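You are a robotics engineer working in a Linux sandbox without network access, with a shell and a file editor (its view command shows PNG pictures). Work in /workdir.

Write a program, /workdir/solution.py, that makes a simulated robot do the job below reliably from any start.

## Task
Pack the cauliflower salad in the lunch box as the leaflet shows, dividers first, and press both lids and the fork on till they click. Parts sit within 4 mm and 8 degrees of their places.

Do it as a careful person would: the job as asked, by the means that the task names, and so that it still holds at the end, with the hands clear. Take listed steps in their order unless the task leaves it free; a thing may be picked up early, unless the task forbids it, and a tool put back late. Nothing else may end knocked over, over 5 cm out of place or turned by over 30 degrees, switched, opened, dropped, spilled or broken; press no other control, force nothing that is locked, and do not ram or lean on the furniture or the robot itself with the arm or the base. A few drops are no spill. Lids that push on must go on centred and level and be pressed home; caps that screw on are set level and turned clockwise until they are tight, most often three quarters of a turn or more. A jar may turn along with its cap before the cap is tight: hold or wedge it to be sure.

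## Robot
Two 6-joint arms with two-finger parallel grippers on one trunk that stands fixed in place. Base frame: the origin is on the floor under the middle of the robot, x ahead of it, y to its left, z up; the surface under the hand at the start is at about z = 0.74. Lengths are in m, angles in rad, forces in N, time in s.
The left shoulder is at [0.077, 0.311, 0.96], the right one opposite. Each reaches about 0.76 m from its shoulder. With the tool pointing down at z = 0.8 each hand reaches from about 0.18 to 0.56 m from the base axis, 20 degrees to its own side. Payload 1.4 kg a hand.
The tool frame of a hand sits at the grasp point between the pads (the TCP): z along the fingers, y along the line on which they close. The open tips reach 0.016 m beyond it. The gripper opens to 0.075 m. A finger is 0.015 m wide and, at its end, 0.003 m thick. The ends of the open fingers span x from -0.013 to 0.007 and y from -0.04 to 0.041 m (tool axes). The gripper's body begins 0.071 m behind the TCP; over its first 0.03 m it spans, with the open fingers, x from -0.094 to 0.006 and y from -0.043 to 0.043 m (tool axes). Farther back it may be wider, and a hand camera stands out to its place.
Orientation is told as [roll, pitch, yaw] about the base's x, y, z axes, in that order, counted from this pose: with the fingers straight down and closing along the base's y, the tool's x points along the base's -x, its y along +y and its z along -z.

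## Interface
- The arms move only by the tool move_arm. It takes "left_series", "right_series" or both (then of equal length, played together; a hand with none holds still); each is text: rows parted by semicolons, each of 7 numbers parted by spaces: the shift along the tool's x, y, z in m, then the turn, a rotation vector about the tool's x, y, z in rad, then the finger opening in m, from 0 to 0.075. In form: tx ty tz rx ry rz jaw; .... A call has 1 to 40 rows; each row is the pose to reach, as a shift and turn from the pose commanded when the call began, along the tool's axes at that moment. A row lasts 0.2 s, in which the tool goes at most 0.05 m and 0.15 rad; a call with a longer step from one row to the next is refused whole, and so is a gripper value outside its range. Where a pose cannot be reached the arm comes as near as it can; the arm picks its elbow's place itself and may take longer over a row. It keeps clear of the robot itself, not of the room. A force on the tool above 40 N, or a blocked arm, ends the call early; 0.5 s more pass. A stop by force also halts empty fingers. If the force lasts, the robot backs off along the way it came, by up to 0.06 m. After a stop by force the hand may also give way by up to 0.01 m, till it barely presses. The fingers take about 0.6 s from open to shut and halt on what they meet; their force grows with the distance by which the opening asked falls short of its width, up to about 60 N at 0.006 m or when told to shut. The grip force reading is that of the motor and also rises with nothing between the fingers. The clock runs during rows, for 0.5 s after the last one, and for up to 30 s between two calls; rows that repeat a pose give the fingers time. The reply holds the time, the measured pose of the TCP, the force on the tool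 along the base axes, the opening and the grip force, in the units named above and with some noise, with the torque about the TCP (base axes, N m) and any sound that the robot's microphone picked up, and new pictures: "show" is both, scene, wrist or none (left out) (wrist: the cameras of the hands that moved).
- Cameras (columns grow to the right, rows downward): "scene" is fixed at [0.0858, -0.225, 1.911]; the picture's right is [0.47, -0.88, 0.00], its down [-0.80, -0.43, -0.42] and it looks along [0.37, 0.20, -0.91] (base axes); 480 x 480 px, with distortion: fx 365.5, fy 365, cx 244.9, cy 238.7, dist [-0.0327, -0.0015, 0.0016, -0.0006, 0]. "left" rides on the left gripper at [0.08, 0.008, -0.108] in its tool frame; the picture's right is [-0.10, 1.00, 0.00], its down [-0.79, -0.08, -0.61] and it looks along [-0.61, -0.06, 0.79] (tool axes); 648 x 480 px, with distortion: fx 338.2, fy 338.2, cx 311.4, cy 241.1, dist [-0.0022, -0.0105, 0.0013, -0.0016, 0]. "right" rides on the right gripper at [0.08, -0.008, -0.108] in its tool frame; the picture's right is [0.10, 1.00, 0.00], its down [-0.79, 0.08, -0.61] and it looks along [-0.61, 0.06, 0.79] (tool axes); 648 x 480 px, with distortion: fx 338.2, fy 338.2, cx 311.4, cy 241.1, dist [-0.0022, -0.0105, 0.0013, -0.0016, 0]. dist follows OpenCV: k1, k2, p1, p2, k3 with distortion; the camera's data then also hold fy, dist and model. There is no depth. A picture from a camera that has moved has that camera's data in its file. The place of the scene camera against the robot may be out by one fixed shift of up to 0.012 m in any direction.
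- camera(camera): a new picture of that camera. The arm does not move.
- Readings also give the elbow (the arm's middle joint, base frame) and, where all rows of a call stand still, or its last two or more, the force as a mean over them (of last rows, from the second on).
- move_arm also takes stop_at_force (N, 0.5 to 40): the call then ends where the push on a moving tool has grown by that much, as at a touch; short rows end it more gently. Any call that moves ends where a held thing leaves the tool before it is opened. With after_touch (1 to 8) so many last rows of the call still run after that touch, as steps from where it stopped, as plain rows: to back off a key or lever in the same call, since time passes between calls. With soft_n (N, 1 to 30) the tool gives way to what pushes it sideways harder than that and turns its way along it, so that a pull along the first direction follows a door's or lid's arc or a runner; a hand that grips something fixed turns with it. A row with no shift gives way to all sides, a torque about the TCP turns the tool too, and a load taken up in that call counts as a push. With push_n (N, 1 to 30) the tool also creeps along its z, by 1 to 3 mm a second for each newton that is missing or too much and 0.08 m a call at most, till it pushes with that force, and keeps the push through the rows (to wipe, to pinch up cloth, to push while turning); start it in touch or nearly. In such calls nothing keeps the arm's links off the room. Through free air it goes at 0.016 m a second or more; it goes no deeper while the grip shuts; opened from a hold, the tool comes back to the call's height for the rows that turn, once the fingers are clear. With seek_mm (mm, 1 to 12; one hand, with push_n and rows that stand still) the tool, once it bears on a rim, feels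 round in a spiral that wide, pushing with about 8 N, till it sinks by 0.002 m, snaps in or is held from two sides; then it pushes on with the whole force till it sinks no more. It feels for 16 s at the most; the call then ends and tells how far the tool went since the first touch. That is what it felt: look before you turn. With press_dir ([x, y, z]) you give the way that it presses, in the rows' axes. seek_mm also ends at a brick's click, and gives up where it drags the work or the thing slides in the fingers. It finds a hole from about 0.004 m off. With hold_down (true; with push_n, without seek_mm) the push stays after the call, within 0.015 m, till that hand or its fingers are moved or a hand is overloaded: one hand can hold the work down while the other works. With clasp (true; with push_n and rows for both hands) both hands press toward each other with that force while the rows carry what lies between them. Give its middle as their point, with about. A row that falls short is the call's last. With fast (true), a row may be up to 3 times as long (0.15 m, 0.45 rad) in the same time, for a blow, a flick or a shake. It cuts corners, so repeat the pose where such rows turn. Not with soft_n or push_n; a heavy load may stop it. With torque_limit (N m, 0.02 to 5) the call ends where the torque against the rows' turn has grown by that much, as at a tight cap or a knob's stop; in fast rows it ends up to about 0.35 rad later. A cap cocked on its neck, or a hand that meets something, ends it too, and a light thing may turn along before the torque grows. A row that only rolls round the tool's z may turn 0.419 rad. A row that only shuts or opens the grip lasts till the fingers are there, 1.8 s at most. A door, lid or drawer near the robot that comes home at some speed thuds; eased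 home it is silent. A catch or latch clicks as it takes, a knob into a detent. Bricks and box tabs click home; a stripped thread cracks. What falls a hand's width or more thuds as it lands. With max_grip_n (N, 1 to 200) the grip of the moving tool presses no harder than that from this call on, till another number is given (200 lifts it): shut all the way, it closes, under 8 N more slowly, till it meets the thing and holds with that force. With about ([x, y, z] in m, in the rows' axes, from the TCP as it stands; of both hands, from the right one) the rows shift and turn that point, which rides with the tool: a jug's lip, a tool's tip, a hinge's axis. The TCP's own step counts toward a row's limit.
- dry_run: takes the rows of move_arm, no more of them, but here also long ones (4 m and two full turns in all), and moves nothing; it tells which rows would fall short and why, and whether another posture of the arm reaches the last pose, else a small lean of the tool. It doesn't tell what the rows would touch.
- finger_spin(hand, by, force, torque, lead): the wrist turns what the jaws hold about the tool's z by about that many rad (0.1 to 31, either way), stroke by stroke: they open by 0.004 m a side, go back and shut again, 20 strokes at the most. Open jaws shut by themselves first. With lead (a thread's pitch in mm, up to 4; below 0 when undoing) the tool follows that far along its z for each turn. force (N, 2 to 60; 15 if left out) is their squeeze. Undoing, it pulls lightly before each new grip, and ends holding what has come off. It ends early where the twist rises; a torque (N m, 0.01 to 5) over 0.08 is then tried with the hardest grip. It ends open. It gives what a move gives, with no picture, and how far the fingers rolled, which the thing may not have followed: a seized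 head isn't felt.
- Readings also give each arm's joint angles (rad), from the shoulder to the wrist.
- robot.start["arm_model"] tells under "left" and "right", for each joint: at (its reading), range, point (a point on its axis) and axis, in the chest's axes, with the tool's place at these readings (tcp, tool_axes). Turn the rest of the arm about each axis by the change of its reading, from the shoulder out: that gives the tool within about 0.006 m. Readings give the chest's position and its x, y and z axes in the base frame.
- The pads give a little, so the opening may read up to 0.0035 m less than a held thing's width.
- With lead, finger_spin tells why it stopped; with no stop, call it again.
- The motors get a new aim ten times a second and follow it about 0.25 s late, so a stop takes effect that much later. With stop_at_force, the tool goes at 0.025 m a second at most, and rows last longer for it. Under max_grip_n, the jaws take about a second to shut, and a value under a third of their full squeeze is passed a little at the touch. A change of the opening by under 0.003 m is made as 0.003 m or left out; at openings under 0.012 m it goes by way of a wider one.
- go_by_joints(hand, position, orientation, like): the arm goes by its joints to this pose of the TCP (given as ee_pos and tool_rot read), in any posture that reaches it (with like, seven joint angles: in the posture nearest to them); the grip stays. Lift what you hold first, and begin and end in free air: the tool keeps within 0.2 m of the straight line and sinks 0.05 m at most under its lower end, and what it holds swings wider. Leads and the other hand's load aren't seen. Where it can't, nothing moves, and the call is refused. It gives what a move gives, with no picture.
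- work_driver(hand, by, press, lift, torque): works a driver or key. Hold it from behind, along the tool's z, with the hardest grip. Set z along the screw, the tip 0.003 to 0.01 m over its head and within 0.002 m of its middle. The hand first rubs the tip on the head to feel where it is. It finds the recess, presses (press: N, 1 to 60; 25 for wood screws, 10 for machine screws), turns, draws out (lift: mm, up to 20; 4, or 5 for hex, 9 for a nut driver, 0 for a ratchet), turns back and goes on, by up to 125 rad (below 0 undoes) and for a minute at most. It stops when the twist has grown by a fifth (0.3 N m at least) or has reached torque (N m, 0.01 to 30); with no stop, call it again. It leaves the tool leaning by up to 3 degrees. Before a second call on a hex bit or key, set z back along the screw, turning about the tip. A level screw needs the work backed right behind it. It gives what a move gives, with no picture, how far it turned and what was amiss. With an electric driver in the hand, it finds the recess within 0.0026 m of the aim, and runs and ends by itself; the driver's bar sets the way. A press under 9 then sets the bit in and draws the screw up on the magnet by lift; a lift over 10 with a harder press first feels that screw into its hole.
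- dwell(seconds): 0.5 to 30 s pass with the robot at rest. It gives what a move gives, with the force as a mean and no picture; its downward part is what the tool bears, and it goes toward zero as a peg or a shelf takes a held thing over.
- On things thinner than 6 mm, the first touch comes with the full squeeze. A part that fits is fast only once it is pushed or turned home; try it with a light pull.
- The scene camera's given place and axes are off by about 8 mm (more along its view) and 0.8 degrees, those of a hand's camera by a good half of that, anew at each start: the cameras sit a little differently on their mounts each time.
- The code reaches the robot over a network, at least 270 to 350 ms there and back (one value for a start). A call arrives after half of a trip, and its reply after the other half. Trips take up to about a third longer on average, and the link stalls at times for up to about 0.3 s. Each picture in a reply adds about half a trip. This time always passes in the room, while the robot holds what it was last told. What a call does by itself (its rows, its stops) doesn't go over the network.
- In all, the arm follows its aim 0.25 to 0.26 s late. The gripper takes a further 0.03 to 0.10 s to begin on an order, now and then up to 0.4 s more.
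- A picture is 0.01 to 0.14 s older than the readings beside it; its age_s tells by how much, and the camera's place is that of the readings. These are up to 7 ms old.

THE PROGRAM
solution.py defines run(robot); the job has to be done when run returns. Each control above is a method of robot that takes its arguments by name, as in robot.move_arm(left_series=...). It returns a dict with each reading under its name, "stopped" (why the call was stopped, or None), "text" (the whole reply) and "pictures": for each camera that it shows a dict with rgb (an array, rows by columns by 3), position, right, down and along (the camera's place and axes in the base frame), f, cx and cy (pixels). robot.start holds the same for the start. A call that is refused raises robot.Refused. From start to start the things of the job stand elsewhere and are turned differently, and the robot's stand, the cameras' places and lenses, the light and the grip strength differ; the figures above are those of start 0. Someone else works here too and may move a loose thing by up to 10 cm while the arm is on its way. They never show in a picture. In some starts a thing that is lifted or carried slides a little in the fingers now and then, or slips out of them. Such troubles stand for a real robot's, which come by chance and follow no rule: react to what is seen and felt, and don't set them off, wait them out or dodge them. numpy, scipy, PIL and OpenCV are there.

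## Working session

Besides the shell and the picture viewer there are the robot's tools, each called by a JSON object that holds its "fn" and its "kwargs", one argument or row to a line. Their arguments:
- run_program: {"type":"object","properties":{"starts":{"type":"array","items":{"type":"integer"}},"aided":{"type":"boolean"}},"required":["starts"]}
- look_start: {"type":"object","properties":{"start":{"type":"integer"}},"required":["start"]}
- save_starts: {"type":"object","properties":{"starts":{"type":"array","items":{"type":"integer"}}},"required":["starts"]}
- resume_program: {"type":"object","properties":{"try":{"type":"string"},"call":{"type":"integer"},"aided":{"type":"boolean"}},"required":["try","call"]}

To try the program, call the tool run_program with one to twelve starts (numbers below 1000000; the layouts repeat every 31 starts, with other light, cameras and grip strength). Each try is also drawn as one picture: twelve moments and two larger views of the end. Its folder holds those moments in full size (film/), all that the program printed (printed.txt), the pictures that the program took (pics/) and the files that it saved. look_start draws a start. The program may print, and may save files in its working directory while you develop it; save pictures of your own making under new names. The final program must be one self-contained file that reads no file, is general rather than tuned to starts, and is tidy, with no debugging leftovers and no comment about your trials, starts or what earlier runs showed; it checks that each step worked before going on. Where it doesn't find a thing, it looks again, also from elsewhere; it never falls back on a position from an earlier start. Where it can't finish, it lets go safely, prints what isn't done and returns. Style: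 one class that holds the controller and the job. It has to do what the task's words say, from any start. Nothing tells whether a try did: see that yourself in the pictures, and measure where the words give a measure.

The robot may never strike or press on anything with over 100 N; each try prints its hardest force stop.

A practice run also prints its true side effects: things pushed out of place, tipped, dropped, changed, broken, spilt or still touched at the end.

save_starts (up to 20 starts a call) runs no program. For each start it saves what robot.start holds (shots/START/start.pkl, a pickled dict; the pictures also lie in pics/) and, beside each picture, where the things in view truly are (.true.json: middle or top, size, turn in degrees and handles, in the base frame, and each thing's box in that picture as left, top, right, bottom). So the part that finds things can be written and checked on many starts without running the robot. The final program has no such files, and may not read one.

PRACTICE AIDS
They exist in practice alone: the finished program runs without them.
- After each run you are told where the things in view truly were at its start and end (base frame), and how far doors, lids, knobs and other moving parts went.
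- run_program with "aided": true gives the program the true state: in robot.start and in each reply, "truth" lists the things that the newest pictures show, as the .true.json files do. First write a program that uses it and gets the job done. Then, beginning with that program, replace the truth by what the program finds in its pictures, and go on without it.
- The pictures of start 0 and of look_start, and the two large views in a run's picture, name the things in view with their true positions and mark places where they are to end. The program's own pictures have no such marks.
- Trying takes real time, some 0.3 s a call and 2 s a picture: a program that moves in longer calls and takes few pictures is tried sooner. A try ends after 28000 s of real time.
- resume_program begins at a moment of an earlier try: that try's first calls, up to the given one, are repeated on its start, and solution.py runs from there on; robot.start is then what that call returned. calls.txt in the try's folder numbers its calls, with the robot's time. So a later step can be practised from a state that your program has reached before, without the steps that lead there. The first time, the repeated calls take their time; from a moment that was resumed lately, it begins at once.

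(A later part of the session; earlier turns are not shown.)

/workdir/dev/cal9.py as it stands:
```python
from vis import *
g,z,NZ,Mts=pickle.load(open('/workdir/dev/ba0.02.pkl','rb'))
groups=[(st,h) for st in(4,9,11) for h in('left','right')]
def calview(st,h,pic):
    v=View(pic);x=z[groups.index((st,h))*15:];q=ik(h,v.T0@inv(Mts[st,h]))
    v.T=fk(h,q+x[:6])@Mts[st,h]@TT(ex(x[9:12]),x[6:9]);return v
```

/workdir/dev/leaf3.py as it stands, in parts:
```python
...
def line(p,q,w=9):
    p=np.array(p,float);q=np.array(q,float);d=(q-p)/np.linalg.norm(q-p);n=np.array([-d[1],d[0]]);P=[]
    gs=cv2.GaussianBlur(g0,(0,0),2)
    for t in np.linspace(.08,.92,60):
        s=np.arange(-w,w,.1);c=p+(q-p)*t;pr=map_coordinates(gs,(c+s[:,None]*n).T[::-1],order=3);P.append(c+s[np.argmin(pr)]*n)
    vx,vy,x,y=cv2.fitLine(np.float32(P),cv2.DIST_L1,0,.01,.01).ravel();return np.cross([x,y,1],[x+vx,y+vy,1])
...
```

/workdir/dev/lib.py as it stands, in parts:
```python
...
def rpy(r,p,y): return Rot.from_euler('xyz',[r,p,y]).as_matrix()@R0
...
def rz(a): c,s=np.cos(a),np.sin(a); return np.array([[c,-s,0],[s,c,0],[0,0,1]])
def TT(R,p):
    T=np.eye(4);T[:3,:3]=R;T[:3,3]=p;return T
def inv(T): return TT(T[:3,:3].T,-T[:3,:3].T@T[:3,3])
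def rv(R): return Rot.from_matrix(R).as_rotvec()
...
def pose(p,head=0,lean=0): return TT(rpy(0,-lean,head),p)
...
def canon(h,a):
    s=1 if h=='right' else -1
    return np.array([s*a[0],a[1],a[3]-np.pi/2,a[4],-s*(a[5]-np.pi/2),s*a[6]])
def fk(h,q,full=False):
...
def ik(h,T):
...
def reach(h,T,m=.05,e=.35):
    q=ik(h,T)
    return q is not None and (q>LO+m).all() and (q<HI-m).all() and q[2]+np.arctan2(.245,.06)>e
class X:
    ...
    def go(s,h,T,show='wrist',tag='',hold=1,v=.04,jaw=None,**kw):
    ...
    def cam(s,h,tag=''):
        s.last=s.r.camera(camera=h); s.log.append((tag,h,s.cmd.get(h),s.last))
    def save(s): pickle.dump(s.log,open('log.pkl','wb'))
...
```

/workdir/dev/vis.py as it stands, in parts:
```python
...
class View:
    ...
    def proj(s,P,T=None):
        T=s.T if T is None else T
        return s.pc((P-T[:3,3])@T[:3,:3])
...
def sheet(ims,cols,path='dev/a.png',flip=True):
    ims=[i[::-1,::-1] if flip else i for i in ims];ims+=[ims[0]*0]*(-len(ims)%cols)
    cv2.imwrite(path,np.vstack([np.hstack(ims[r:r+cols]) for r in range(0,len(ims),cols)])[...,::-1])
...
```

View /workdir/dev/a.png

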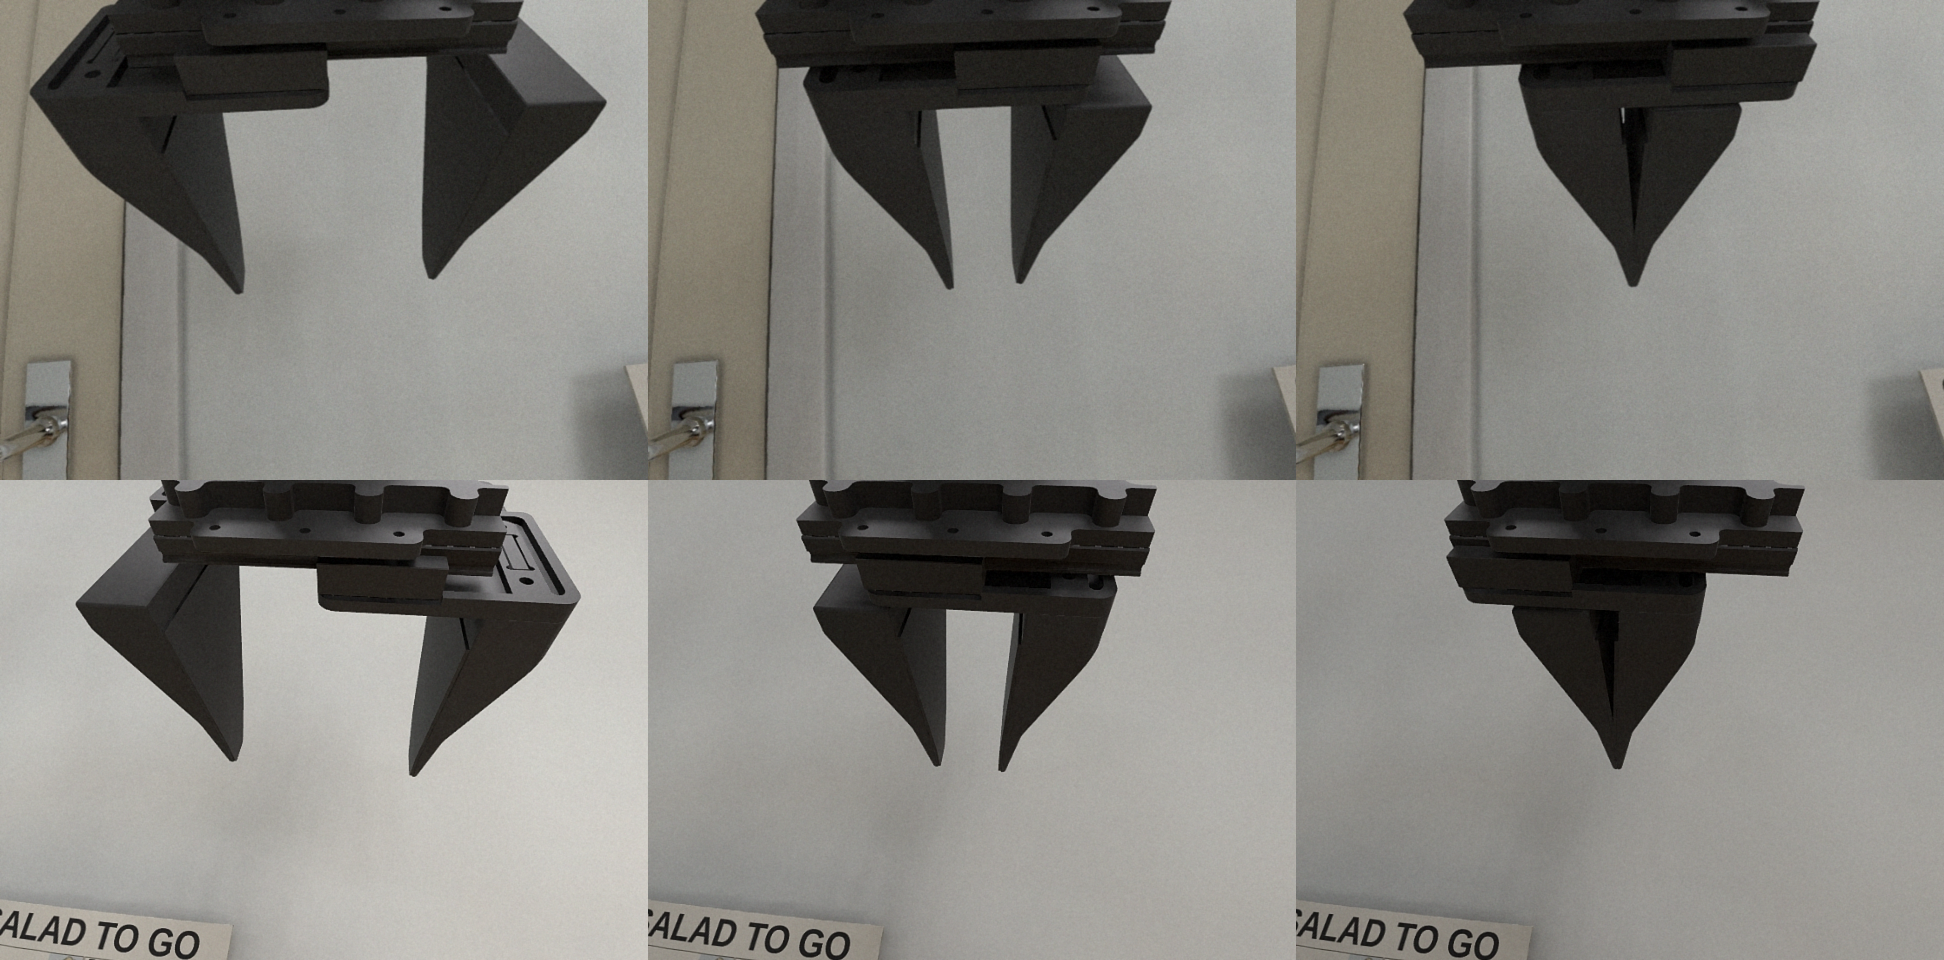

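```bash
cd /workdir; cat >> dev/lib.py <<'EOF'
def qread(h,r):
    q0=canon(h,r[h+'_joint angles']);q=q0.copy();T=TT(rpy(*r[h+'_tool_rot']),r[h+'_ee_pos'])
    for _ in range(3):
        F,P,A=fk(h,q,True);J=np.vstack([np.cross(A,F[:3,3]-P).T/1e-4,A.T/6e-4,np.eye(6)/1e-3])
        q=q+np.linalg.lstsq(J,np.r_[(T[:3,3]-F[:3,3])/1e-4,rv(T[:3,:3]@F[:3,:3].T)/6e-4,(q0-q)/1e-3],rcond=None)[0]
    return q
def series(x,h,qs,tag='',**kw):
    C=x.cmd[h];rows=[]
    for q in qs:
        D=inv(C)@fk(h,q); rows.append(np.r_[D[:3,3],rv(D[:3,:3]),x.jaw[h]])
    x.last=x.r.move_arm(**{h+'_series':'; '.join(' '.join('%.6f'%v for v in r) for r in rows)},**kw);x.cmd[h]=fk(h,qs[-1])
    if x.last['stopped'] or 'reach' in x.last['text']: print(tag,x.last['text'])
    x.log.append((tag,h,x.cmd[h],x.last))
EOF
cat > solution.py <<'EOF'
import sys;sys.path.insert(0,'/workdir/dev')
from lib import *
def run(robot):
    x=X(robot); rng=np.random.default_rng(1)
    x.go('right',pose([.28,-.42,1.0],-.3,.2),show=None)
    h='left';T=pose([.50,.27,.88],-.1,.35);x.go(h,T,show=None,tag='f0');q=ik(h,T);q0=q.copy()
    s=np.array([1,1,-1,-1,1,1.])
    for d,n in((.003,25),(-.003,35),(.008,14),(-.008,14),(.02,6),(-.02,6),(.04,3),(-.04,3)):
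        for k in range(n):
            q=q+d*s;series(x,h,[q],'ramp')
    band=np.array([.014,.032,.024,.028,.022,.02])
    for mode in range(4):
        for k in range(10):
            q=q0+rng.normal(0,.01,6)
            if mode==0: qs=[q+band*s*a*(-1)**i for i,a in enumerate(np.linspace(2,.4,12))]
            if mode==1: qs=[q+band*s*a*(-1)**(i//2) for i,a in enumerate(np.linspace(1.6,.4,24))]
            if mode==2: qs=[q+band*s*a*(-1)**i for i,a in enumerate(np.linspace(1.5,.5,24))]
            if mode==3: qs=[q-s*a for a in [.04,.06,.06,.06,.05,.04,.03,.02,.01]]
            series(x,h,qs+[q],'d%d'%mode)
    x.save()
EOF
cat > dev/plot.py <<'EOF'
import numpy as np,cv2
def plots(S,path='/workdir/dev/a.png',W=900,H=200,cols=2):
    ims=[]
    for name,ys in S:
        im=np.full((H,W,3),255,np.uint8);lo=min(np.min(y) for y in ys);hi=max(np.max(y) for y in ys)+1e-9
        Y=lambda y:(H-12-(y-lo)/(hi-lo)*(H-24))
        for t in np.linspace(lo,hi,5): cv2.line(im,(40,int(Y(t))),(W,int(Y(t))),(225,225,225));cv2.putText(im,'%.1f'%t,(0,int(Y(t))+4),0,.35,(0,0,0))
        for y,c in zip(ys,[(0,0,255),(255,0,0),(0,150,0),(0,0,0)]):
            p=np.c_[45+np.arange(len(y))*(W-55)/max(len(y)-1,1),Y(np.array(y))].astype(np.int32);cv2.polylines(im,[p],False,c,1,cv2.LINE_AA)
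            for a in p: cv2.circle(im,tuple(a),2,c,-1)
        cv2.putText(im,name,(60,14),0,.5,(0,0,0));ims.append(im)
    ims+=[ims[0]*0]*(-len(ims)%cols)
    cv2.imwrite(path,np.vstack([np.hstack(ims[r:r+cols]) for r in range(0,len(ims),cols)]))
EOF
```

```text
(no output)
```

{"fn": "run_program", "kwargs": {
  "starts": [9,4]
}}

```text
start 9: the program crashed; ended at 115 s after 109 calls; force stops 0; side effects: none; picture: runs/006_start9/film.png
truly, at the start (base frame, m): lunch box middle [0.444, -0.075, 0.765], turned -92.0 degrees; divider middle [0.322, -0.309, 0.767], turned -87.0 degrees; divider middle [0.366, -0.307, 0.767], turned -87.0 degrees; raw floret middle [0.282, 0.125, 0.757], turned 12.0 degrees; raw floret middle [0.495, 0.426, 0.757], turned -126.0 degrees; raw floret middle [0.601, 0.427, 0.757], turned 18.0 degrees; raw floret middle [0.453, 0.175, 0.765], turned 165.0 degrees; raw floret middle [0.3, 0.354, 0.757], turned 115.0 degrees; raw floret middle [0.573, 0.268, 0.765], turned -30.0 degrees; cucumber chunk middle [0.539, 0.179, 0.76], turned -47.0 degrees; cucumber chunk middle [0.607, 0.177, 0.76], turned -102.0 degrees; cucumber chunk middle [0.491, 0.097, 0.752], turned 21.0 degrees; sweet corn cup middle [0.294, -0.032, 0.759], turned -121.0 degrees; dressing pot middle [0.353, 0.096, 0.758], turned -63.0 degrees; dressing pot lid middle [0.31, 0.217, 0.746], turned 87.0 degrees; lunch box lid middle [0.498, -0.461, 0.754], turned -89.0 degrees
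truly, at the end (base frame, m): lunch box middle [0.444, -0.075, 0.765], turned -92.0 degrees; divider middle [0.322, -0.309, 0.767], turned -87.0 degrees; divider middle [0.366, -0.307, 0.767], turned -87.0 degrees; raw floret middle [0.282, 0.125, 0.757], turned 12.0 degrees; raw floret middle [0.495, 0.426, 0.757], turned -126.0 degrees; raw floret middle [0.601, 0.427, 0.757], turned 18.0 degrees; raw floret middle [0.453, 0.175, 0.765], turned 165.0 degrees; raw floret middle [0.3, 0.354, 0.757], turned 115.0 degrees; raw floret middle [0.573, 0.268, 0.765], turned -30.0 degrees; cucumber chunk middle [0.539, 0.179, 0.76], turned -47.0 degrees; cucumber chunk middle [0.607, 0.177, 0.76], turned -102.0 degrees; cucumber chunk middle [0.491, 0.097, 0.752], turned 21.0 degrees; sweet corn cup middle [0.294, -0.032, 0.759], turned -121.0 degrees; dressing pot middle [0.353, 0.096, 0.758], turned -63.0 degrees; dressing pot lid middle [0.31, 0.217, 0.746], turned 87.0 degrees; lunch box lid middle [0.498, -0.461, 0.754], turned -89.0 degrees
Traceback (most recent call last):
  File "solution.py", line 19, in run
    series(x,h,qs+[q],'d%d'%mode)
    ~~~~~~^^^^^^^^^^^^^^^^^^^^^^^
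  File "/workdir/dev/lib.py", line 77, in series
    x.last=x.r.move_arm(**{h+'_series':'; '.join(' '.join('%.6f'%v for v in r) for r in rows)},**kw);x.cmd[h]=fk(h,qs[-1])
           ~~~~~~~~~~~~^^^^^^^^^^^^^^^^^^^^^^^^^^^^^^^^^^^^^^^^^^^^^^^^^^^^^^^^^^^^^^^^^^^^^^^^^^^^^
Refused: row 1 steps farther than a row can; nothing moved

start 4: the program crashed; ended at 122 s after 109 calls; force stops 0; side effects: none; picture: runs/006_start4/film.png
truly, at the start (base frame, m): lunch box middle [0.419, -0.054, 0.765], turned -87.0 degrees; divider middle [0.33, -0.27, 0.767], turned -103.0 degrees; divider middle [0.373, -0.28, 0.767], turned -103.0 degrees; raw floret middle [0.422, 0.383, 0.765], turned -90.0 degrees; raw floret middle [0.496, 0.276, 0.765], turned 175.0 degrees; raw floret middle [0.305, 0.469, 0.757], turned -31.0 degrees; raw floret middle [0.423, 0.296, 0.765], turned -55.0 degrees; raw floret middle [0.478, 0.483, 0.757], turned -73.0 degrees; raw floret middle [0.501, 0.143, 0.757], turned 148.0 degrees; cucumber chunk middle [0.275, 0.112, 0.752], turned 84.0 degrees; cucumber chunk middle [0.363, 0.391, 0.756], turned -169.0 degrees; cucumber chunk middle [0.61, 0.261, 0.76], turned 121.0 degrees; sweet corn cup middle [0.354, 0.131, 0.759], turned -163.0 degrees; dressing pot middle [0.321, 0.267, 0.758], turned -87.0 degrees; dressing pot lid middle [0.289, 0.379, 0.746], turned 148.0 degrees; lunch box lid middle [0.508, -0.398, 0.754], turned -90.0 degrees
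truly, at the end (base frame, m): lunch box middle [0.419, -0.054, 0.765], turned -87.0 degrees; divider middle [0.33, -0.27, 0.767], turned -103.0 degrees; divider middle [0.373, -0.28, 0.767], turned -103.0 degrees; raw floret middle [0.422, 0.383, 0.765], turned -90.0 degrees; raw floret middle [0.496, 0.276, 0.765], turned 175.0 degrees; raw floret middle [0.305, 0.469, 0.757], turned -31.0 degrees; raw floret middle [0.423, 0.296, 0.765], turned -55.0 degrees; raw floret middle [0.478, 0.483, 0.757], turned -73.0 degrees; raw floret middle [0.501, 0.143, 0.757], turned 148.0 degrees; cucumber chunk middle [0.275, 0.112, 0.752], turned 84.0 degrees; cucumber chunk middle [0.363, 0.391, 0.756], turned -169.0 degrees; cucumber chunk middle [0.61, 0.261, 0.76], turned 121.0 degrees; sweet corn cup middle [0.354, 0.131, 0.759], turned -163.0 degrees; dressing pot middle [0.321, 0.267, 0.758], turned -87.0 degrees; dressing pot lid middle [0.289, 0.379, 0.746], turned 148.0 degrees; lunch box lid middle [0.508, -0.398, 0.754], turned -90.0 degrees
Traceback (most recent call last):
  File "solution.py", line 19, in run
    series(x,h,qs+[q],'d%d'%mode)
    ~~~~~~^^^^^^^^^^^^^^^^^^^^^^^
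  File "/workdir/dev/lib.py", line 77, in series
    x.last=x.r.move_arm(**{h+'_series':'; '.join(' '.join('%.6f'%v for v in r) for r in rows)},**kw);x.cmd[h]=fk(h,qs[-1])
           ~~~~~~~~~~~~^^^^^^^^^^^^^^^^^^^^^^^^^^^^^^^^^^^^^^^^^^^^^^^^^^^^^^^^^^^^^^^^^^^^^^^^^^^^^
Refused: row 1 steps farther than a row can; nothing moved
```

```bash
cd /workdir; sed -i "s/series(x,h,qs+\[q\],'d%d'%mode)/series(x,h,qs+[q],'d%d'%mode,fast=True)/; s/^    x.save()/    x.save()/" solution.py
```

```text
(no output)
```

{"fn": "run_program", "kwargs": {
  "starts": [9,4],
  "aided": true
}}

```text
start 9: the program ran to its end; ended at 294 s after 148 calls; force stops 0; side effects: none; picture: runs/007_start9/film.png
truly, at the start (base frame, m): lunch box middle [0.444, -0.075, 0.765], turned -92.0 degrees; divider middle [0.322, -0.309, 0.767], turned -87.0 degrees; divider middle [0.366, -0.307, 0.767], turned -87.0 degrees; raw floret middle [0.282, 0.125, 0.757], turned 12.0 degrees; raw floret middle [0.495, 0.426, 0.757], turned -126.0 degrees; raw floret middle [0.601, 0.427, 0.757], turned 18.0 degrees; raw floret middle [0.453, 0.175, 0.765], turned 165.0 degrees; raw floret middle [0.3, 0.354, 0.757], turned 115.0 degrees; raw floret middle [0.573, 0.268, 0.765], turned -30.0 degrees; cucumber chunk middle [0.539, 0.179, 0.76], turned -47.0 degrees; cucumber chunk middle [0.607, 0.177, 0.76], turned -102.0 degrees; cucumber chunk middle [0.491, 0.097, 0.752], turned 21.0 degrees; sweet corn cup middle [0.294, -0.032, 0.759], turned -121.0 degrees; dressing pot middle [0.353, 0.096, 0.758], turned -63.0 degrees; dressing pot lid middle [0.31, 0.217, 0.746], turned 87.0 degrees; lunch box lid middle [0.498, -0.461, 0.754], turned -89.0 degrees
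truly, at the end (base frame, m): lunch box middle [0.444, -0.075, 0.765], turned -92.0 degrees; divider middle [0.322, -0.309, 0.767], turned -87.0 degrees; divider middle [0.366, -0.307, 0.767], turned -87.0 degrees; raw floret middle [0.282, 0.125, 0.757], turned 12.0 degrees; raw floret middle [0.495, 0.426, 0.757], turned -126.0 degrees; raw floret middle [0.601, 0.427, 0.757], turned 18.0 degrees; raw floret middle [0.453, 0.175, 0.765], turned 165.0 degrees; raw floret middle [0.3, 0.354, 0.757], turned 115.0 degrees; raw floret middle [0.573, 0.268, 0.765], turned -30.0 degrees; cucumber chunk middle [0.539, 0.179, 0.76], turned -47.0 degrees; cucumber chunk middle [0.607, 0.177, 0.76], turned -102.0 degrees; cucumber chunk middle [0.491, 0.097, 0.752], turned 21.0 degrees; sweet corn cup middle [0.294, -0.032, 0.759], turned -121.0 degrees; dressing pot middle [0.353, 0.096, 0.758], turned -63.0 degrees; dressing pot lid middle [0.31, 0.217, 0.746], turned 87.0 degrees; lunch box lid middle [0.498, -0.461, 0.754], turned -89.0 degrees

start 4: the program ran to its end; ended at 303 s after 148 calls; force stops 0; side effects: none; picture: runs/007_start4/film.png
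truly, at the start (base frame, m): lunch box middle [0.419, -0.054, 0.765], turned -87.0 degrees; divider middle [0.33, -0.27, 0.767], turned -103.0 degrees; divider middle [0.373, -0.28, 0.767], turned -103.0 degrees; raw floret middle [0.422, 0.383, 0.765], turned -90.0 degrees; raw floret middle [0.496, 0.276, 0.765], turned 175.0 degrees; raw floret middle [0.305, 0.469, 0.757], turned -31.0 degrees; raw floret middle [0.423, 0.296, 0.765], turned -55.0 degrees; raw floret middle [0.478, 0.483, 0.757], turned -73.0 degrees; raw floret middle [0.501, 0.143, 0.757], turned 148.0 degrees; cucumber chunk middle [0.275, 0.112, 0.752], turned 84.0 degrees; cucumber chunk middle [0.363, 0.391, 0.756], turned -169.0 degrees; cucumber chunk middle [0.61, 0.261, 0.76], turned 121.0 degrees; sweet corn cup middle [0.354, 0.131, 0.759], turned -163.0 degrees; dressing pot middle [0.321, 0.267, 0.758], turned -87.0 degrees; dressing pot lid middle [0.289, 0.379, 0.746], turned 148.0 degrees; lunch box lid middle [0.508, -0.398, 0.754], turned -90.0 degrees
truly, at the end (base frame, m): lunch box middle [0.419, -0.054, 0.765], turned -87.0 degrees; divider middle [0.33, -0.27, 0.767], turned -103.0 degrees; divider middle [0.373, -0.28, 0.767], turned -103.0 degrees; raw floret middle [0.422, 0.383, 0.765], turned -90.0 degrees; raw floret middle [0.496, 0.276, 0.765], turned 175.0 degrees; raw floret middle [0.305, 0.469, 0.757], turned -31.0 degrees; raw floret middle [0.423, 0.296, 0.765], turned -55.0 degrees; raw floret middle [0.478, 0.483, 0.757], turned -73.0 degrees; raw floret middle [0.501, 0.143, 0.757], turned 148.0 degrees; cucumber chunk middle [0.275, 0.112, 0.752], turned 84.0 degrees; cucumber chunk middle [0.363, 0.391, 0.756], turned -169.0 degrees; cucumber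 chunk middle [0.61, 0.261, 0.76], turned 121.0 degrees; sweet corn cup middle [0.354, 0.131, 0.759], turned -163.0 degrees; dressing pot middle [0.321, 0.267, 0.758], turned -87.0 degrees; dressing pot lid middle [0.289, 0.379, 0.746], turned 148.0 degrees; lunch box lid middle [0.508, -0.398, 0.754], turned -90.0 degrees
```

```bash
cd /workdir; cat > dev/t8.py <<'EOF'
from lib import *
from plot import *
S=[[] for _ in range(6)]
for st in(9,4):
    L=pickle.load(open(f'runs/007_start{st}/log.pkl','rb'));h='left'
    F=[l for l in L if l[0]=='ramp'];qm=np.array([qread(h,l[3]) for l in F]);qc=np.array([ik(h,l[2]) for l in F])
    for j in range(6): S[j].append((qc-qm)[:,j]*1000)
    for m in range(4):
        F=[l for l in L if l[0]=='d%d'%m];e=np.array([ik(h,l[2])-qread(h,l[3]) for l in F])*1000;p=np.array([np.array(l[3][h+'_ee_pos'])-l[2][:3,3] for l in F])*1000
        print(st,m,e.mean(0).round(1),e.std(0).round(1),p.mean(0).round(1),p.std(0).round(1))
plots([('J%d'%(j+1),S[j]) for j in range(6)],H=260)
EOF
python3 dev/t8.py
```

```text
9 0 [ -0.6 -12.7  -0.2   1.1  -4.3  -1.5] [1.3 6.3 6.  3.4 4.  1.9] [-0.7  1.1 -5.3] [2.2 1.1 2.6]
9 1 [-1.  -7.6 -1.6 -0.4 -0.4 -0.6] [0.9 2.3 3.1 1.8 1.  0.7] [-1.2  0.6 -3.7] [1.  0.4 1.4]
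9 2 [-0.2 -9.5 -1.2 -1.1 -3.3 -1.2] [1.6 6.8 3.1 4.4 5.  2.2] [-1.3  0.8 -4.4] [1.3 1.2 2.4]
9 3 [  7.1  22.3 -19.2 -24.5  18.1  14.6] [1.5 3.  2.9 1.7 1.7 2.3] [-10.6  -6.    2.9] [0.5 0.5 0.8]
4 0 [-0.6 -6.7 -5.2  2.8 -1.3 -1.9] [1.8 5.5 4.5 3.6 3.8 2.6] [-1.4  0.7 -4.2] [1.5 0.9 2.4]
4 1 [ 0.5 -5.3 -6.5 -0.1  0.5  0.7] [0.8 2.6 3.  1.9 1.  1.4] [-2.5 -0.2 -4. ] [1.  0.3 1.4]
4 2 [-0.7 -1.9 -3.9 -0.  -0.5 -1.3] [1.2 6.3 3.4 5.7 4.3 2.9] [-1.3  0.5 -1.9] [1.5 0.7 2.9]
4 3 [  5.7  24.4 -22.8 -25.3  18.6  14.5] [1.5 2.6 2.8 2.  1.9 1. ] [-11.6  -5.4   2.8] [0.5 0.5 1.3]
```

View /workdir/dev/a.png

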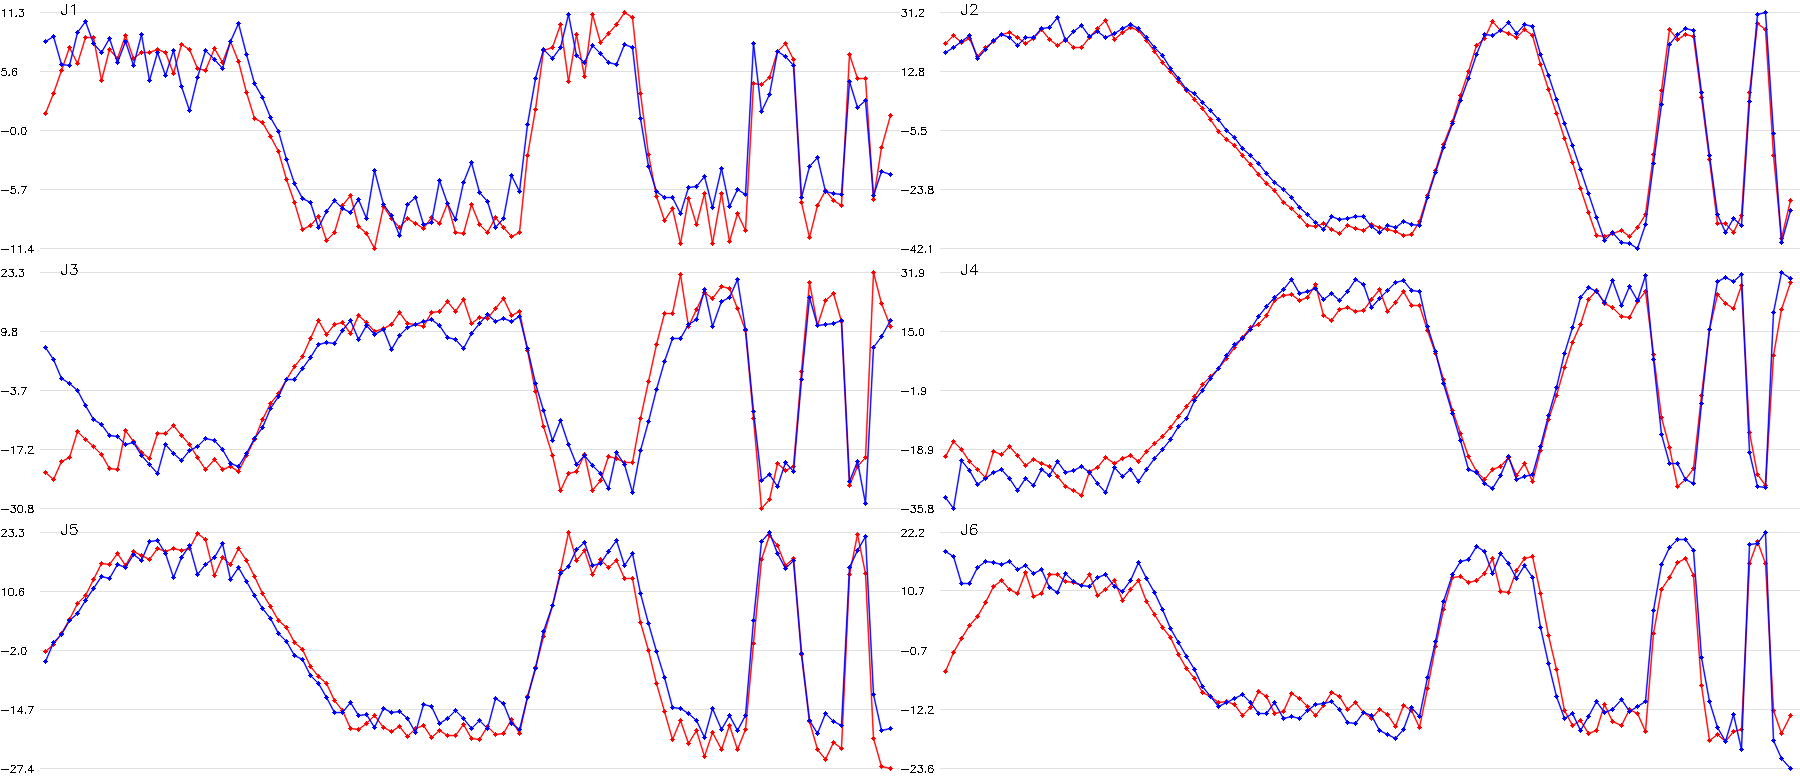

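```bash
cd /workdir; export OMP_NUM_THREADS=1; cat > dev/t9.py <<'EOF'
from t5 import *
for st in(9,4):
    L=pickle.load(open(f'runs/007_start{st}/log.pkl','rb'));h='left'
    F=[l for l in L if l[0]=='ramp'];A=[];B=[]
    for l in F:
        q=qread(h,l[3]);T,P,ax=fk(h,q,True);J=np.vstack([np.cross(ax,T[:3,3]-P).T,ax.T])
        B.append(J.T@np.r_[l[3][h+'_ft_force'],l[3][h+'_wrist_torque']]);A.append(ik(h,l[2])-q)
    A=np.array(A);B=np.array(B)
    print([np.polyfit(A[:,j],B[:,j],1).round(2).tolist() for j in range(6)],[np.corrcoef(A[:,j],B[:,j])[0,1].round(2) for j in range(6)])
# lag over postures
for st in(4,9,11):
  L=pickle.load(open(f'runs/004_start{st}/log.pkl','rb'))
  for h in('left','right'):
    F=[l for l in L if l[0]=='box' and l[1]==h];qc=np.array([ik(h,l[2]) for l in F]);qm=np.array([qread(h,l[3]) for l in F])
    d=np.diff(qm,axis=0);lag=(qc-qm)[1:];o=[]
    for j in range(6):
        k=np.abs(d[:,j])>.02;x=np.linalg.lstsq(np.c_[np.sign(d[k,j]),np.ones(k.sum())],lag[k,j]*1000)[0];o.append('%.0f%+.0f(%.1f)'%(x[0],x[1],(lag[k,j]*1000-x[0]*np.sign(d[k,j])-x[1]).std()))
    print(st,h,*o)
def aim(h,target,dist,head,lean,d=(-.30,0,.954)):
    T=pose([0,0,0],head,lean);c=T@[.08,0,-.108,1];a=T[:3,:3]@d
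    T[:3,3]=np.array(target)-dist*a-c[:3];return T
for r in np.arange(-2,2.1,.5): print(r,reach('left',pose([.47,.12,1.14],0,1.57)@TT(rz(r),[0,0,0])@TT(np.eye(3),[0,0,0])),end=' ')
for hd in(1.1,1.3,1.57): T=aim('right',[.44,.12,1.14],.25,hd,1.2);print(T[:3,3],reach('right',T),ik('right',T))
EOF
python3 dev/t9.py
cat > solution.py <<'EOF'
import sys;sys.path.insert(0,'/workdir/dev')
from lib import *
def aim(h,target,dist,head,lean,d=(-.30,0,.954)):
    T=pose([0,0,0],head,lean);c=T@[.08,0,-.108,1];a=T[:3,:3]@d
    T[:3,3]=np.array(target)-dist*a-c[:3];return T
def run(robot):
    x=X(robot)
    x.cmd={'left':pose([.28,.42,1.0],0.3,.2),'right':pose([.28,-.42,1.0],-.3,.2)}
    A=pose([.47,.14,1.14],0,1.57)
    x.go('left',A,show=None)
    x.go('right',pose([.4,-.2,1.15],.8,1.2),show=None)
    x.go('right',aim('right',[.43,.14,1.16],.27,1.45,1.2),show=None)
    for r in (0,.5,1.0,1.57,1.95,-.5,-1.0,-1.57,-1.95):
        x.go('left',A@TT(np.eye(3),[-.044,0,0])@TT(rz(r),[0,0,0])@TT(np.eye(3),[.044,0,0]),show=None,hold=2,jaw=.04);x.cam('right','side')
    x.save()
EOF
```

```text
[[-29.32, -0.02], [20.49, 0.26], [-115.56, -0.14], [-74.25, -0.02], [-9.38, -0.01], [-7.39, -0.0]] [np.float64(-0.7), np.float64(0.79), np.float64(-0.95), np.float64(-0.97), np.float64(-0.86), np.float64(-0.93)]
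[[-24.76, 0.04], [19.66, 0.15], [-130.7, -0.33], [-65.09, -0.06], [-8.48, 0.02], [-6.45, 0.01]] [np.float64(-0.58), np.float64(0.77), np.float64(-0.93), np.float64(-0.98), np.float64(-0.79), np.float64(-0.93)]
4 left 5-1(2.1) 31-3(4.8) 16-3(10.5) 22-4(9.2) 17+1(1.8) 17-1(2.6)
4 right 7-0(1.6) 29-5(3.7) 16+0(6.1) 19-1(4.7) 15-1(1.9) 15-0(2.1)
9 left 6+1(2.3) 29-3(5.9) 18-5(9.0) 24+2(5.4) 19-1(1.8) 14-0(2.5)
9 right 6-0(2.1) 28-4(5.7) 19-3(7.2) 18-0(4.4) 19+0(1.6) 18+1(2.1)
11 left 4-1(2.6) 30-2(5.4) 18-2(4.0) 19-1(3.4) 16-0(1.7) 15-1(3.3)
11 right 5+1(2.9) 28-2(7.6) 16-3(6.7) 22-1(7.3) 16-0(1.7) 17+1(2.5)
-2.0 True -1.5 True -1.0 True -0.5 True 0.0 True 0.5 True 1.0 True 1.5 True 2.0 True [0.3857 0.0132 1.1919] True [ 0.6246  0.0146 -0.1773  0.5749  0.4407 -0.1844]
[0.4079 0.0045 1.1919] True [ 0.502   0.1604 -0.3654  0.7131  0.7306 -0.3558]
[0.4399 0.0002 1.1919] False [ 0.4012  0.6312 -1.1427  1.2937  1.0308 -0.7058]
```

{"fn": "resume_program", "kwargs": {
  "try": "004_start9",
  "call": 60,
  "aided": true
}}

```text
start 9: the program ran to its end; ended at 224 s after 21 calls; force stops 0; side effects: none; picture: runs/008_start9/film.png
truly, at the start (base frame, m): lunch box middle [0.444, -0.075, 0.765], turned -92.0 degrees; divider middle [0.322, -0.309, 0.767], turned -87.0 degrees; divider middle [0.366, -0.307, 0.767], turned -87.0 degrees; raw floret middle [0.282, 0.125, 0.757], turned 12.0 degrees; raw floret middle [0.495, 0.426, 0.757], turned -126.0 degrees; raw floret middle [0.601, 0.427, 0.757], turned 18.0 degrees; raw floret middle [0.453, 0.175, 0.765], turned 165.0 degrees; raw floret middle [0.3, 0.354, 0.757], turned 115.0 degrees; raw floret middle [0.573, 0.268, 0.765], turned -30.0 degrees; cucumber chunk middle [0.539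, 0.179, 0.76], turned -47.0 degrees; cucumber chunk middle [0.607, 0.177, 0.76], turned -102.0 degrees; cucumber chunk middle [0.491, 0.097, 0.752], turned 21.0 degrees; sweet corn cup middle [0.294, -0.032, 0.759], turned -121.0 degrees; dressing pot middle [0.353, 0.096, 0.758], turned -63.0 degrees; dressing pot lid middle [0.31, 0.217, 0.746], turned 87.0 degrees; lunch box lid middle [0.498, -0.461, 0.754], turned -89.0 degrees
truly, at the end (base frame, m): lunch box middle [0.444, -0.075, 0.765], turned -92.0 degrees; divider middle [0.322, -0.309, 0.767], turned -87.0 degrees; divider middle [0.366, -0.307, 0.767], turned -87.0 degrees; raw floret middle [0.282, 0.125, 0.757], turned 12.0 degrees; raw floret middle [0.495, 0.426, 0.757], turned -126.0 degrees; raw floret middle [0.601, 0.427, 0.757], turned 18.0 degrees; raw floret middle [0.453, 0.175, 0.765], turned 165.0 degrees; raw floret middle [0.3, 0.354, 0.757], turned 115.0 degrees; raw floret middle [0.573, 0.268, 0.765], turned -30.0 degrees; cucumber chunk middle [0.539, 0.179, 0.76], turned -47.0 degrees; cucumber chunk middle [0.607, 0.177, 0.76], turned -102.0 degrees; cucumber chunk middle [0.491, 0.097, 0.752], turned 21.0 degrees; sweet corn cup middle [0.294, -0.032, 0.759], turned -121.0 degrees; dressing pot middle [0.353, 0.096, 0.758], turned -63.0 degrees; dressing pot lid middle [0.31, 0.217, 0.746], turned 87.0 degrees; lunch box lid middle [0.498, -0.461, 0.754], turned -89.0 degrees
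```

```bash
cd /workdir; cat > dev/t2.py <<'EOF'
from vis import *
L=pickle.load(open('runs/008_start9/log.pkl','rb'))
ims=[l[3]['pictures'][l[1]]['rgb'] for l in L if l[0]=='side']
sheet([(255*(i[:340]/255.)**.7).astype(np.uint8) for i in ims],3)
EOF
python3 dev/t2.py
```

```text
(no output)
```

View /workdir/dev/a.png

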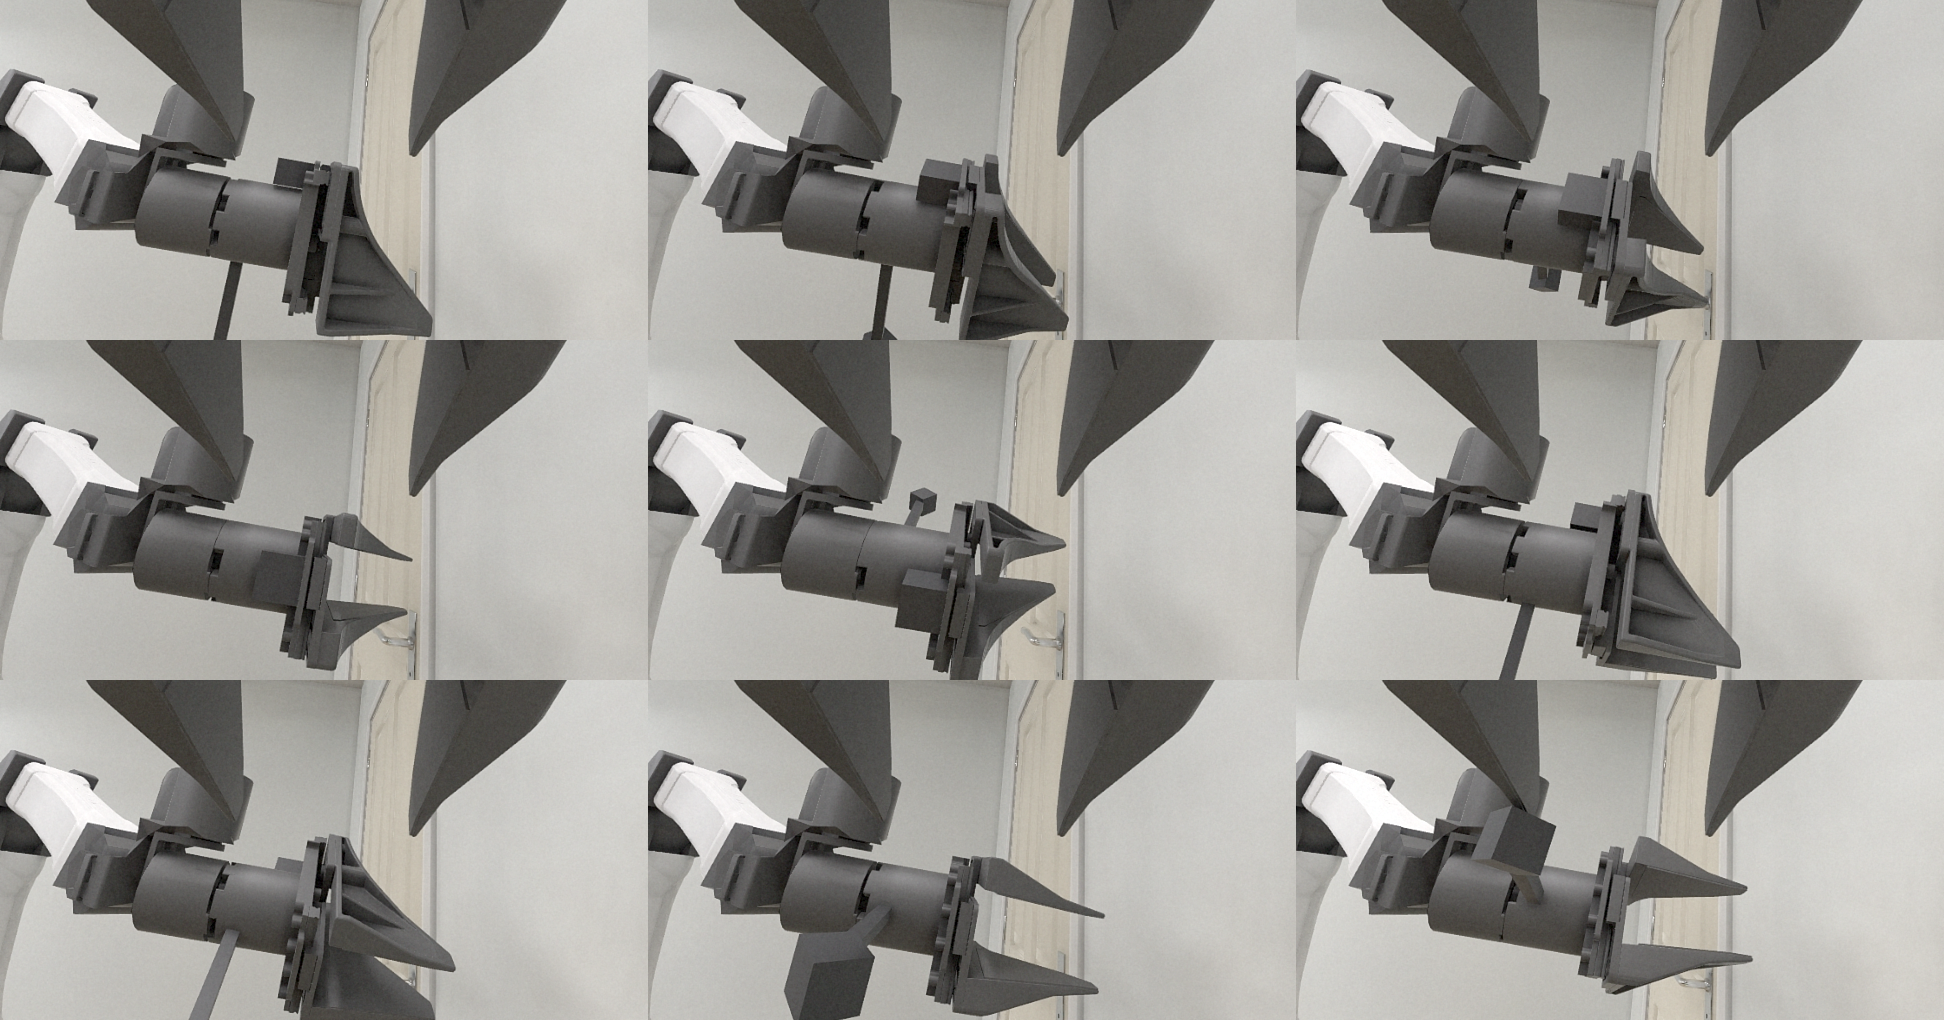

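```bash
cd /workdir; export OMP_NUM_THREADS=1; cat > dev/t2.py <<'EOF'
from cal9 import *
L=[l for l in pickle.load(open('runs/008_start9/log.pkl','rb')) if l[0]=='side']
def orth(k,ax,val,lo,hi):
    r=L[k][3];v=calview(9,'right',r['pictures']['right']);x=z[groups.index((9,'left'))*15:]
    T=fk('left',qread('left',r)+x[:6]);res=.0002
    A,Z=np.meshgrid(np.arange(lo,hi,res),np.arange(-.11,.03,res));P=np.zeros(A.shape+(3,));P[...,ax]=A;P[...,1-ax]=val;P[...,2]=Z
    uv=v.proj(P@T[:3,:3].T+T[:3,3]).astype(np.float32);im=cv2.remap((255*(v.rgb/255.)**.7).astype(np.uint8),uv[...,0],uv[...,1],cv2.INTER_CUBIC)
    for a in np.arange(np.ceil(lo*100)*10,hi*1000,10): u=int((a/1000-lo)/res);im[:,u]=im[:,u]*.5+[120,0,0];cv2.putText(im,'%d'%a,(u+2,12),0,.4,(255,0,0))
    for a in range(-110,30,10): u=int((a/1000+.11)/res);im[u]=im[u]*.5+[120,0,0];cv2.putText(im,'%d'%a,(2,u-2),0,.4,(255,0,0))
    print(inv(T)@v.T[:,3]);return im
sheet([orth(0,0,-.021,-.11,.02),orth(7,1,.004,-.065,.065),orth(3,1,-.005,-.065,.065)],3,flip=False)
EOF
python3 dev/t2.py
```

```text
Traceback (most recent call last):
  File "/workdir/dev/t2.py", line 11, in <module>
    sheet([orth(0,0,-.021,-.11,.02),orth(7,1,.004,-.065,.065),orth(3,1,-.005,-.065,.065)],3,flip=False)
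           ~~~~^^^^^^^^^^^^^^^^^^^^
  File "/workdir/dev/t2.py", line 5, in orth
    T=fk('left',qread('left',r)+x[:6]);res=.0002
                ~~~~~^^^^^^^^^^
  File "/workdir/dev/lib.py", line 68, in qread
    q0=canon(h,r[h+'_joint angles']);q=q0.copy();T=TT(rpy(*r[h+'_tool_rot']),r[h+'_ee_pos'])
               ~^^^^^^^^^^^^^^^^^^^
KeyError: 'left_joint angles'
```

View /workdir/dev/a.png

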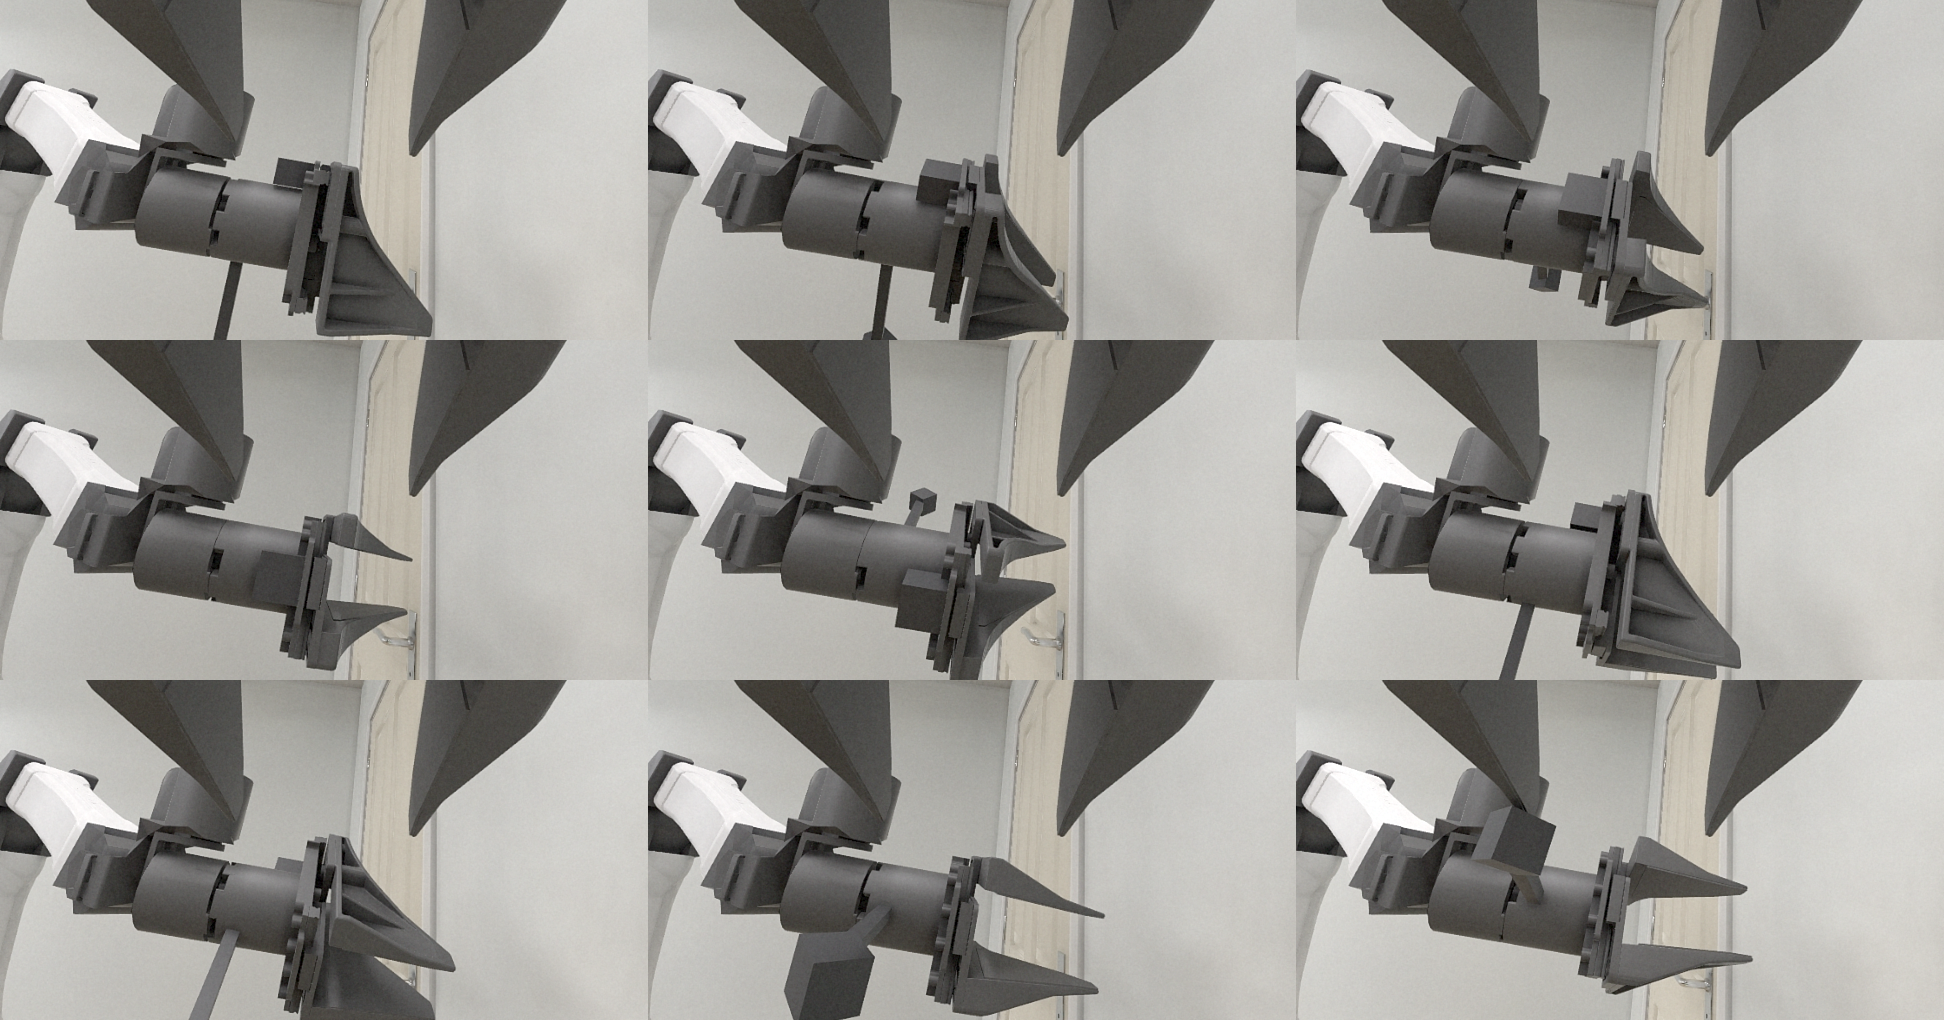

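```bash
cd /workdir; export OMP_NUM_THREADS=1; sed -i "s/^L=.*/A_=pickle.load(open('runs\/008_start9\/log.pkl','rb'));L=[(0,0,0,{**A_[i-1][3],**l[3]}) for i,l in enumerate(A_) if l[0]=='side'];print(A_[-1][3].keys())/" dev/t2.py; python3 dev/t2.py && echo ok
```

```text
dict_keys(['stopped', 'text', 'taken', 'truth', 'pictures'])
[-0.0729 -0.2715 -0.0824  1.    ]
[ 0.2277 -0.0347 -0.0814  1.    ]
[-0.3161  0.0236 -0.0819  1.    ]
ok
```

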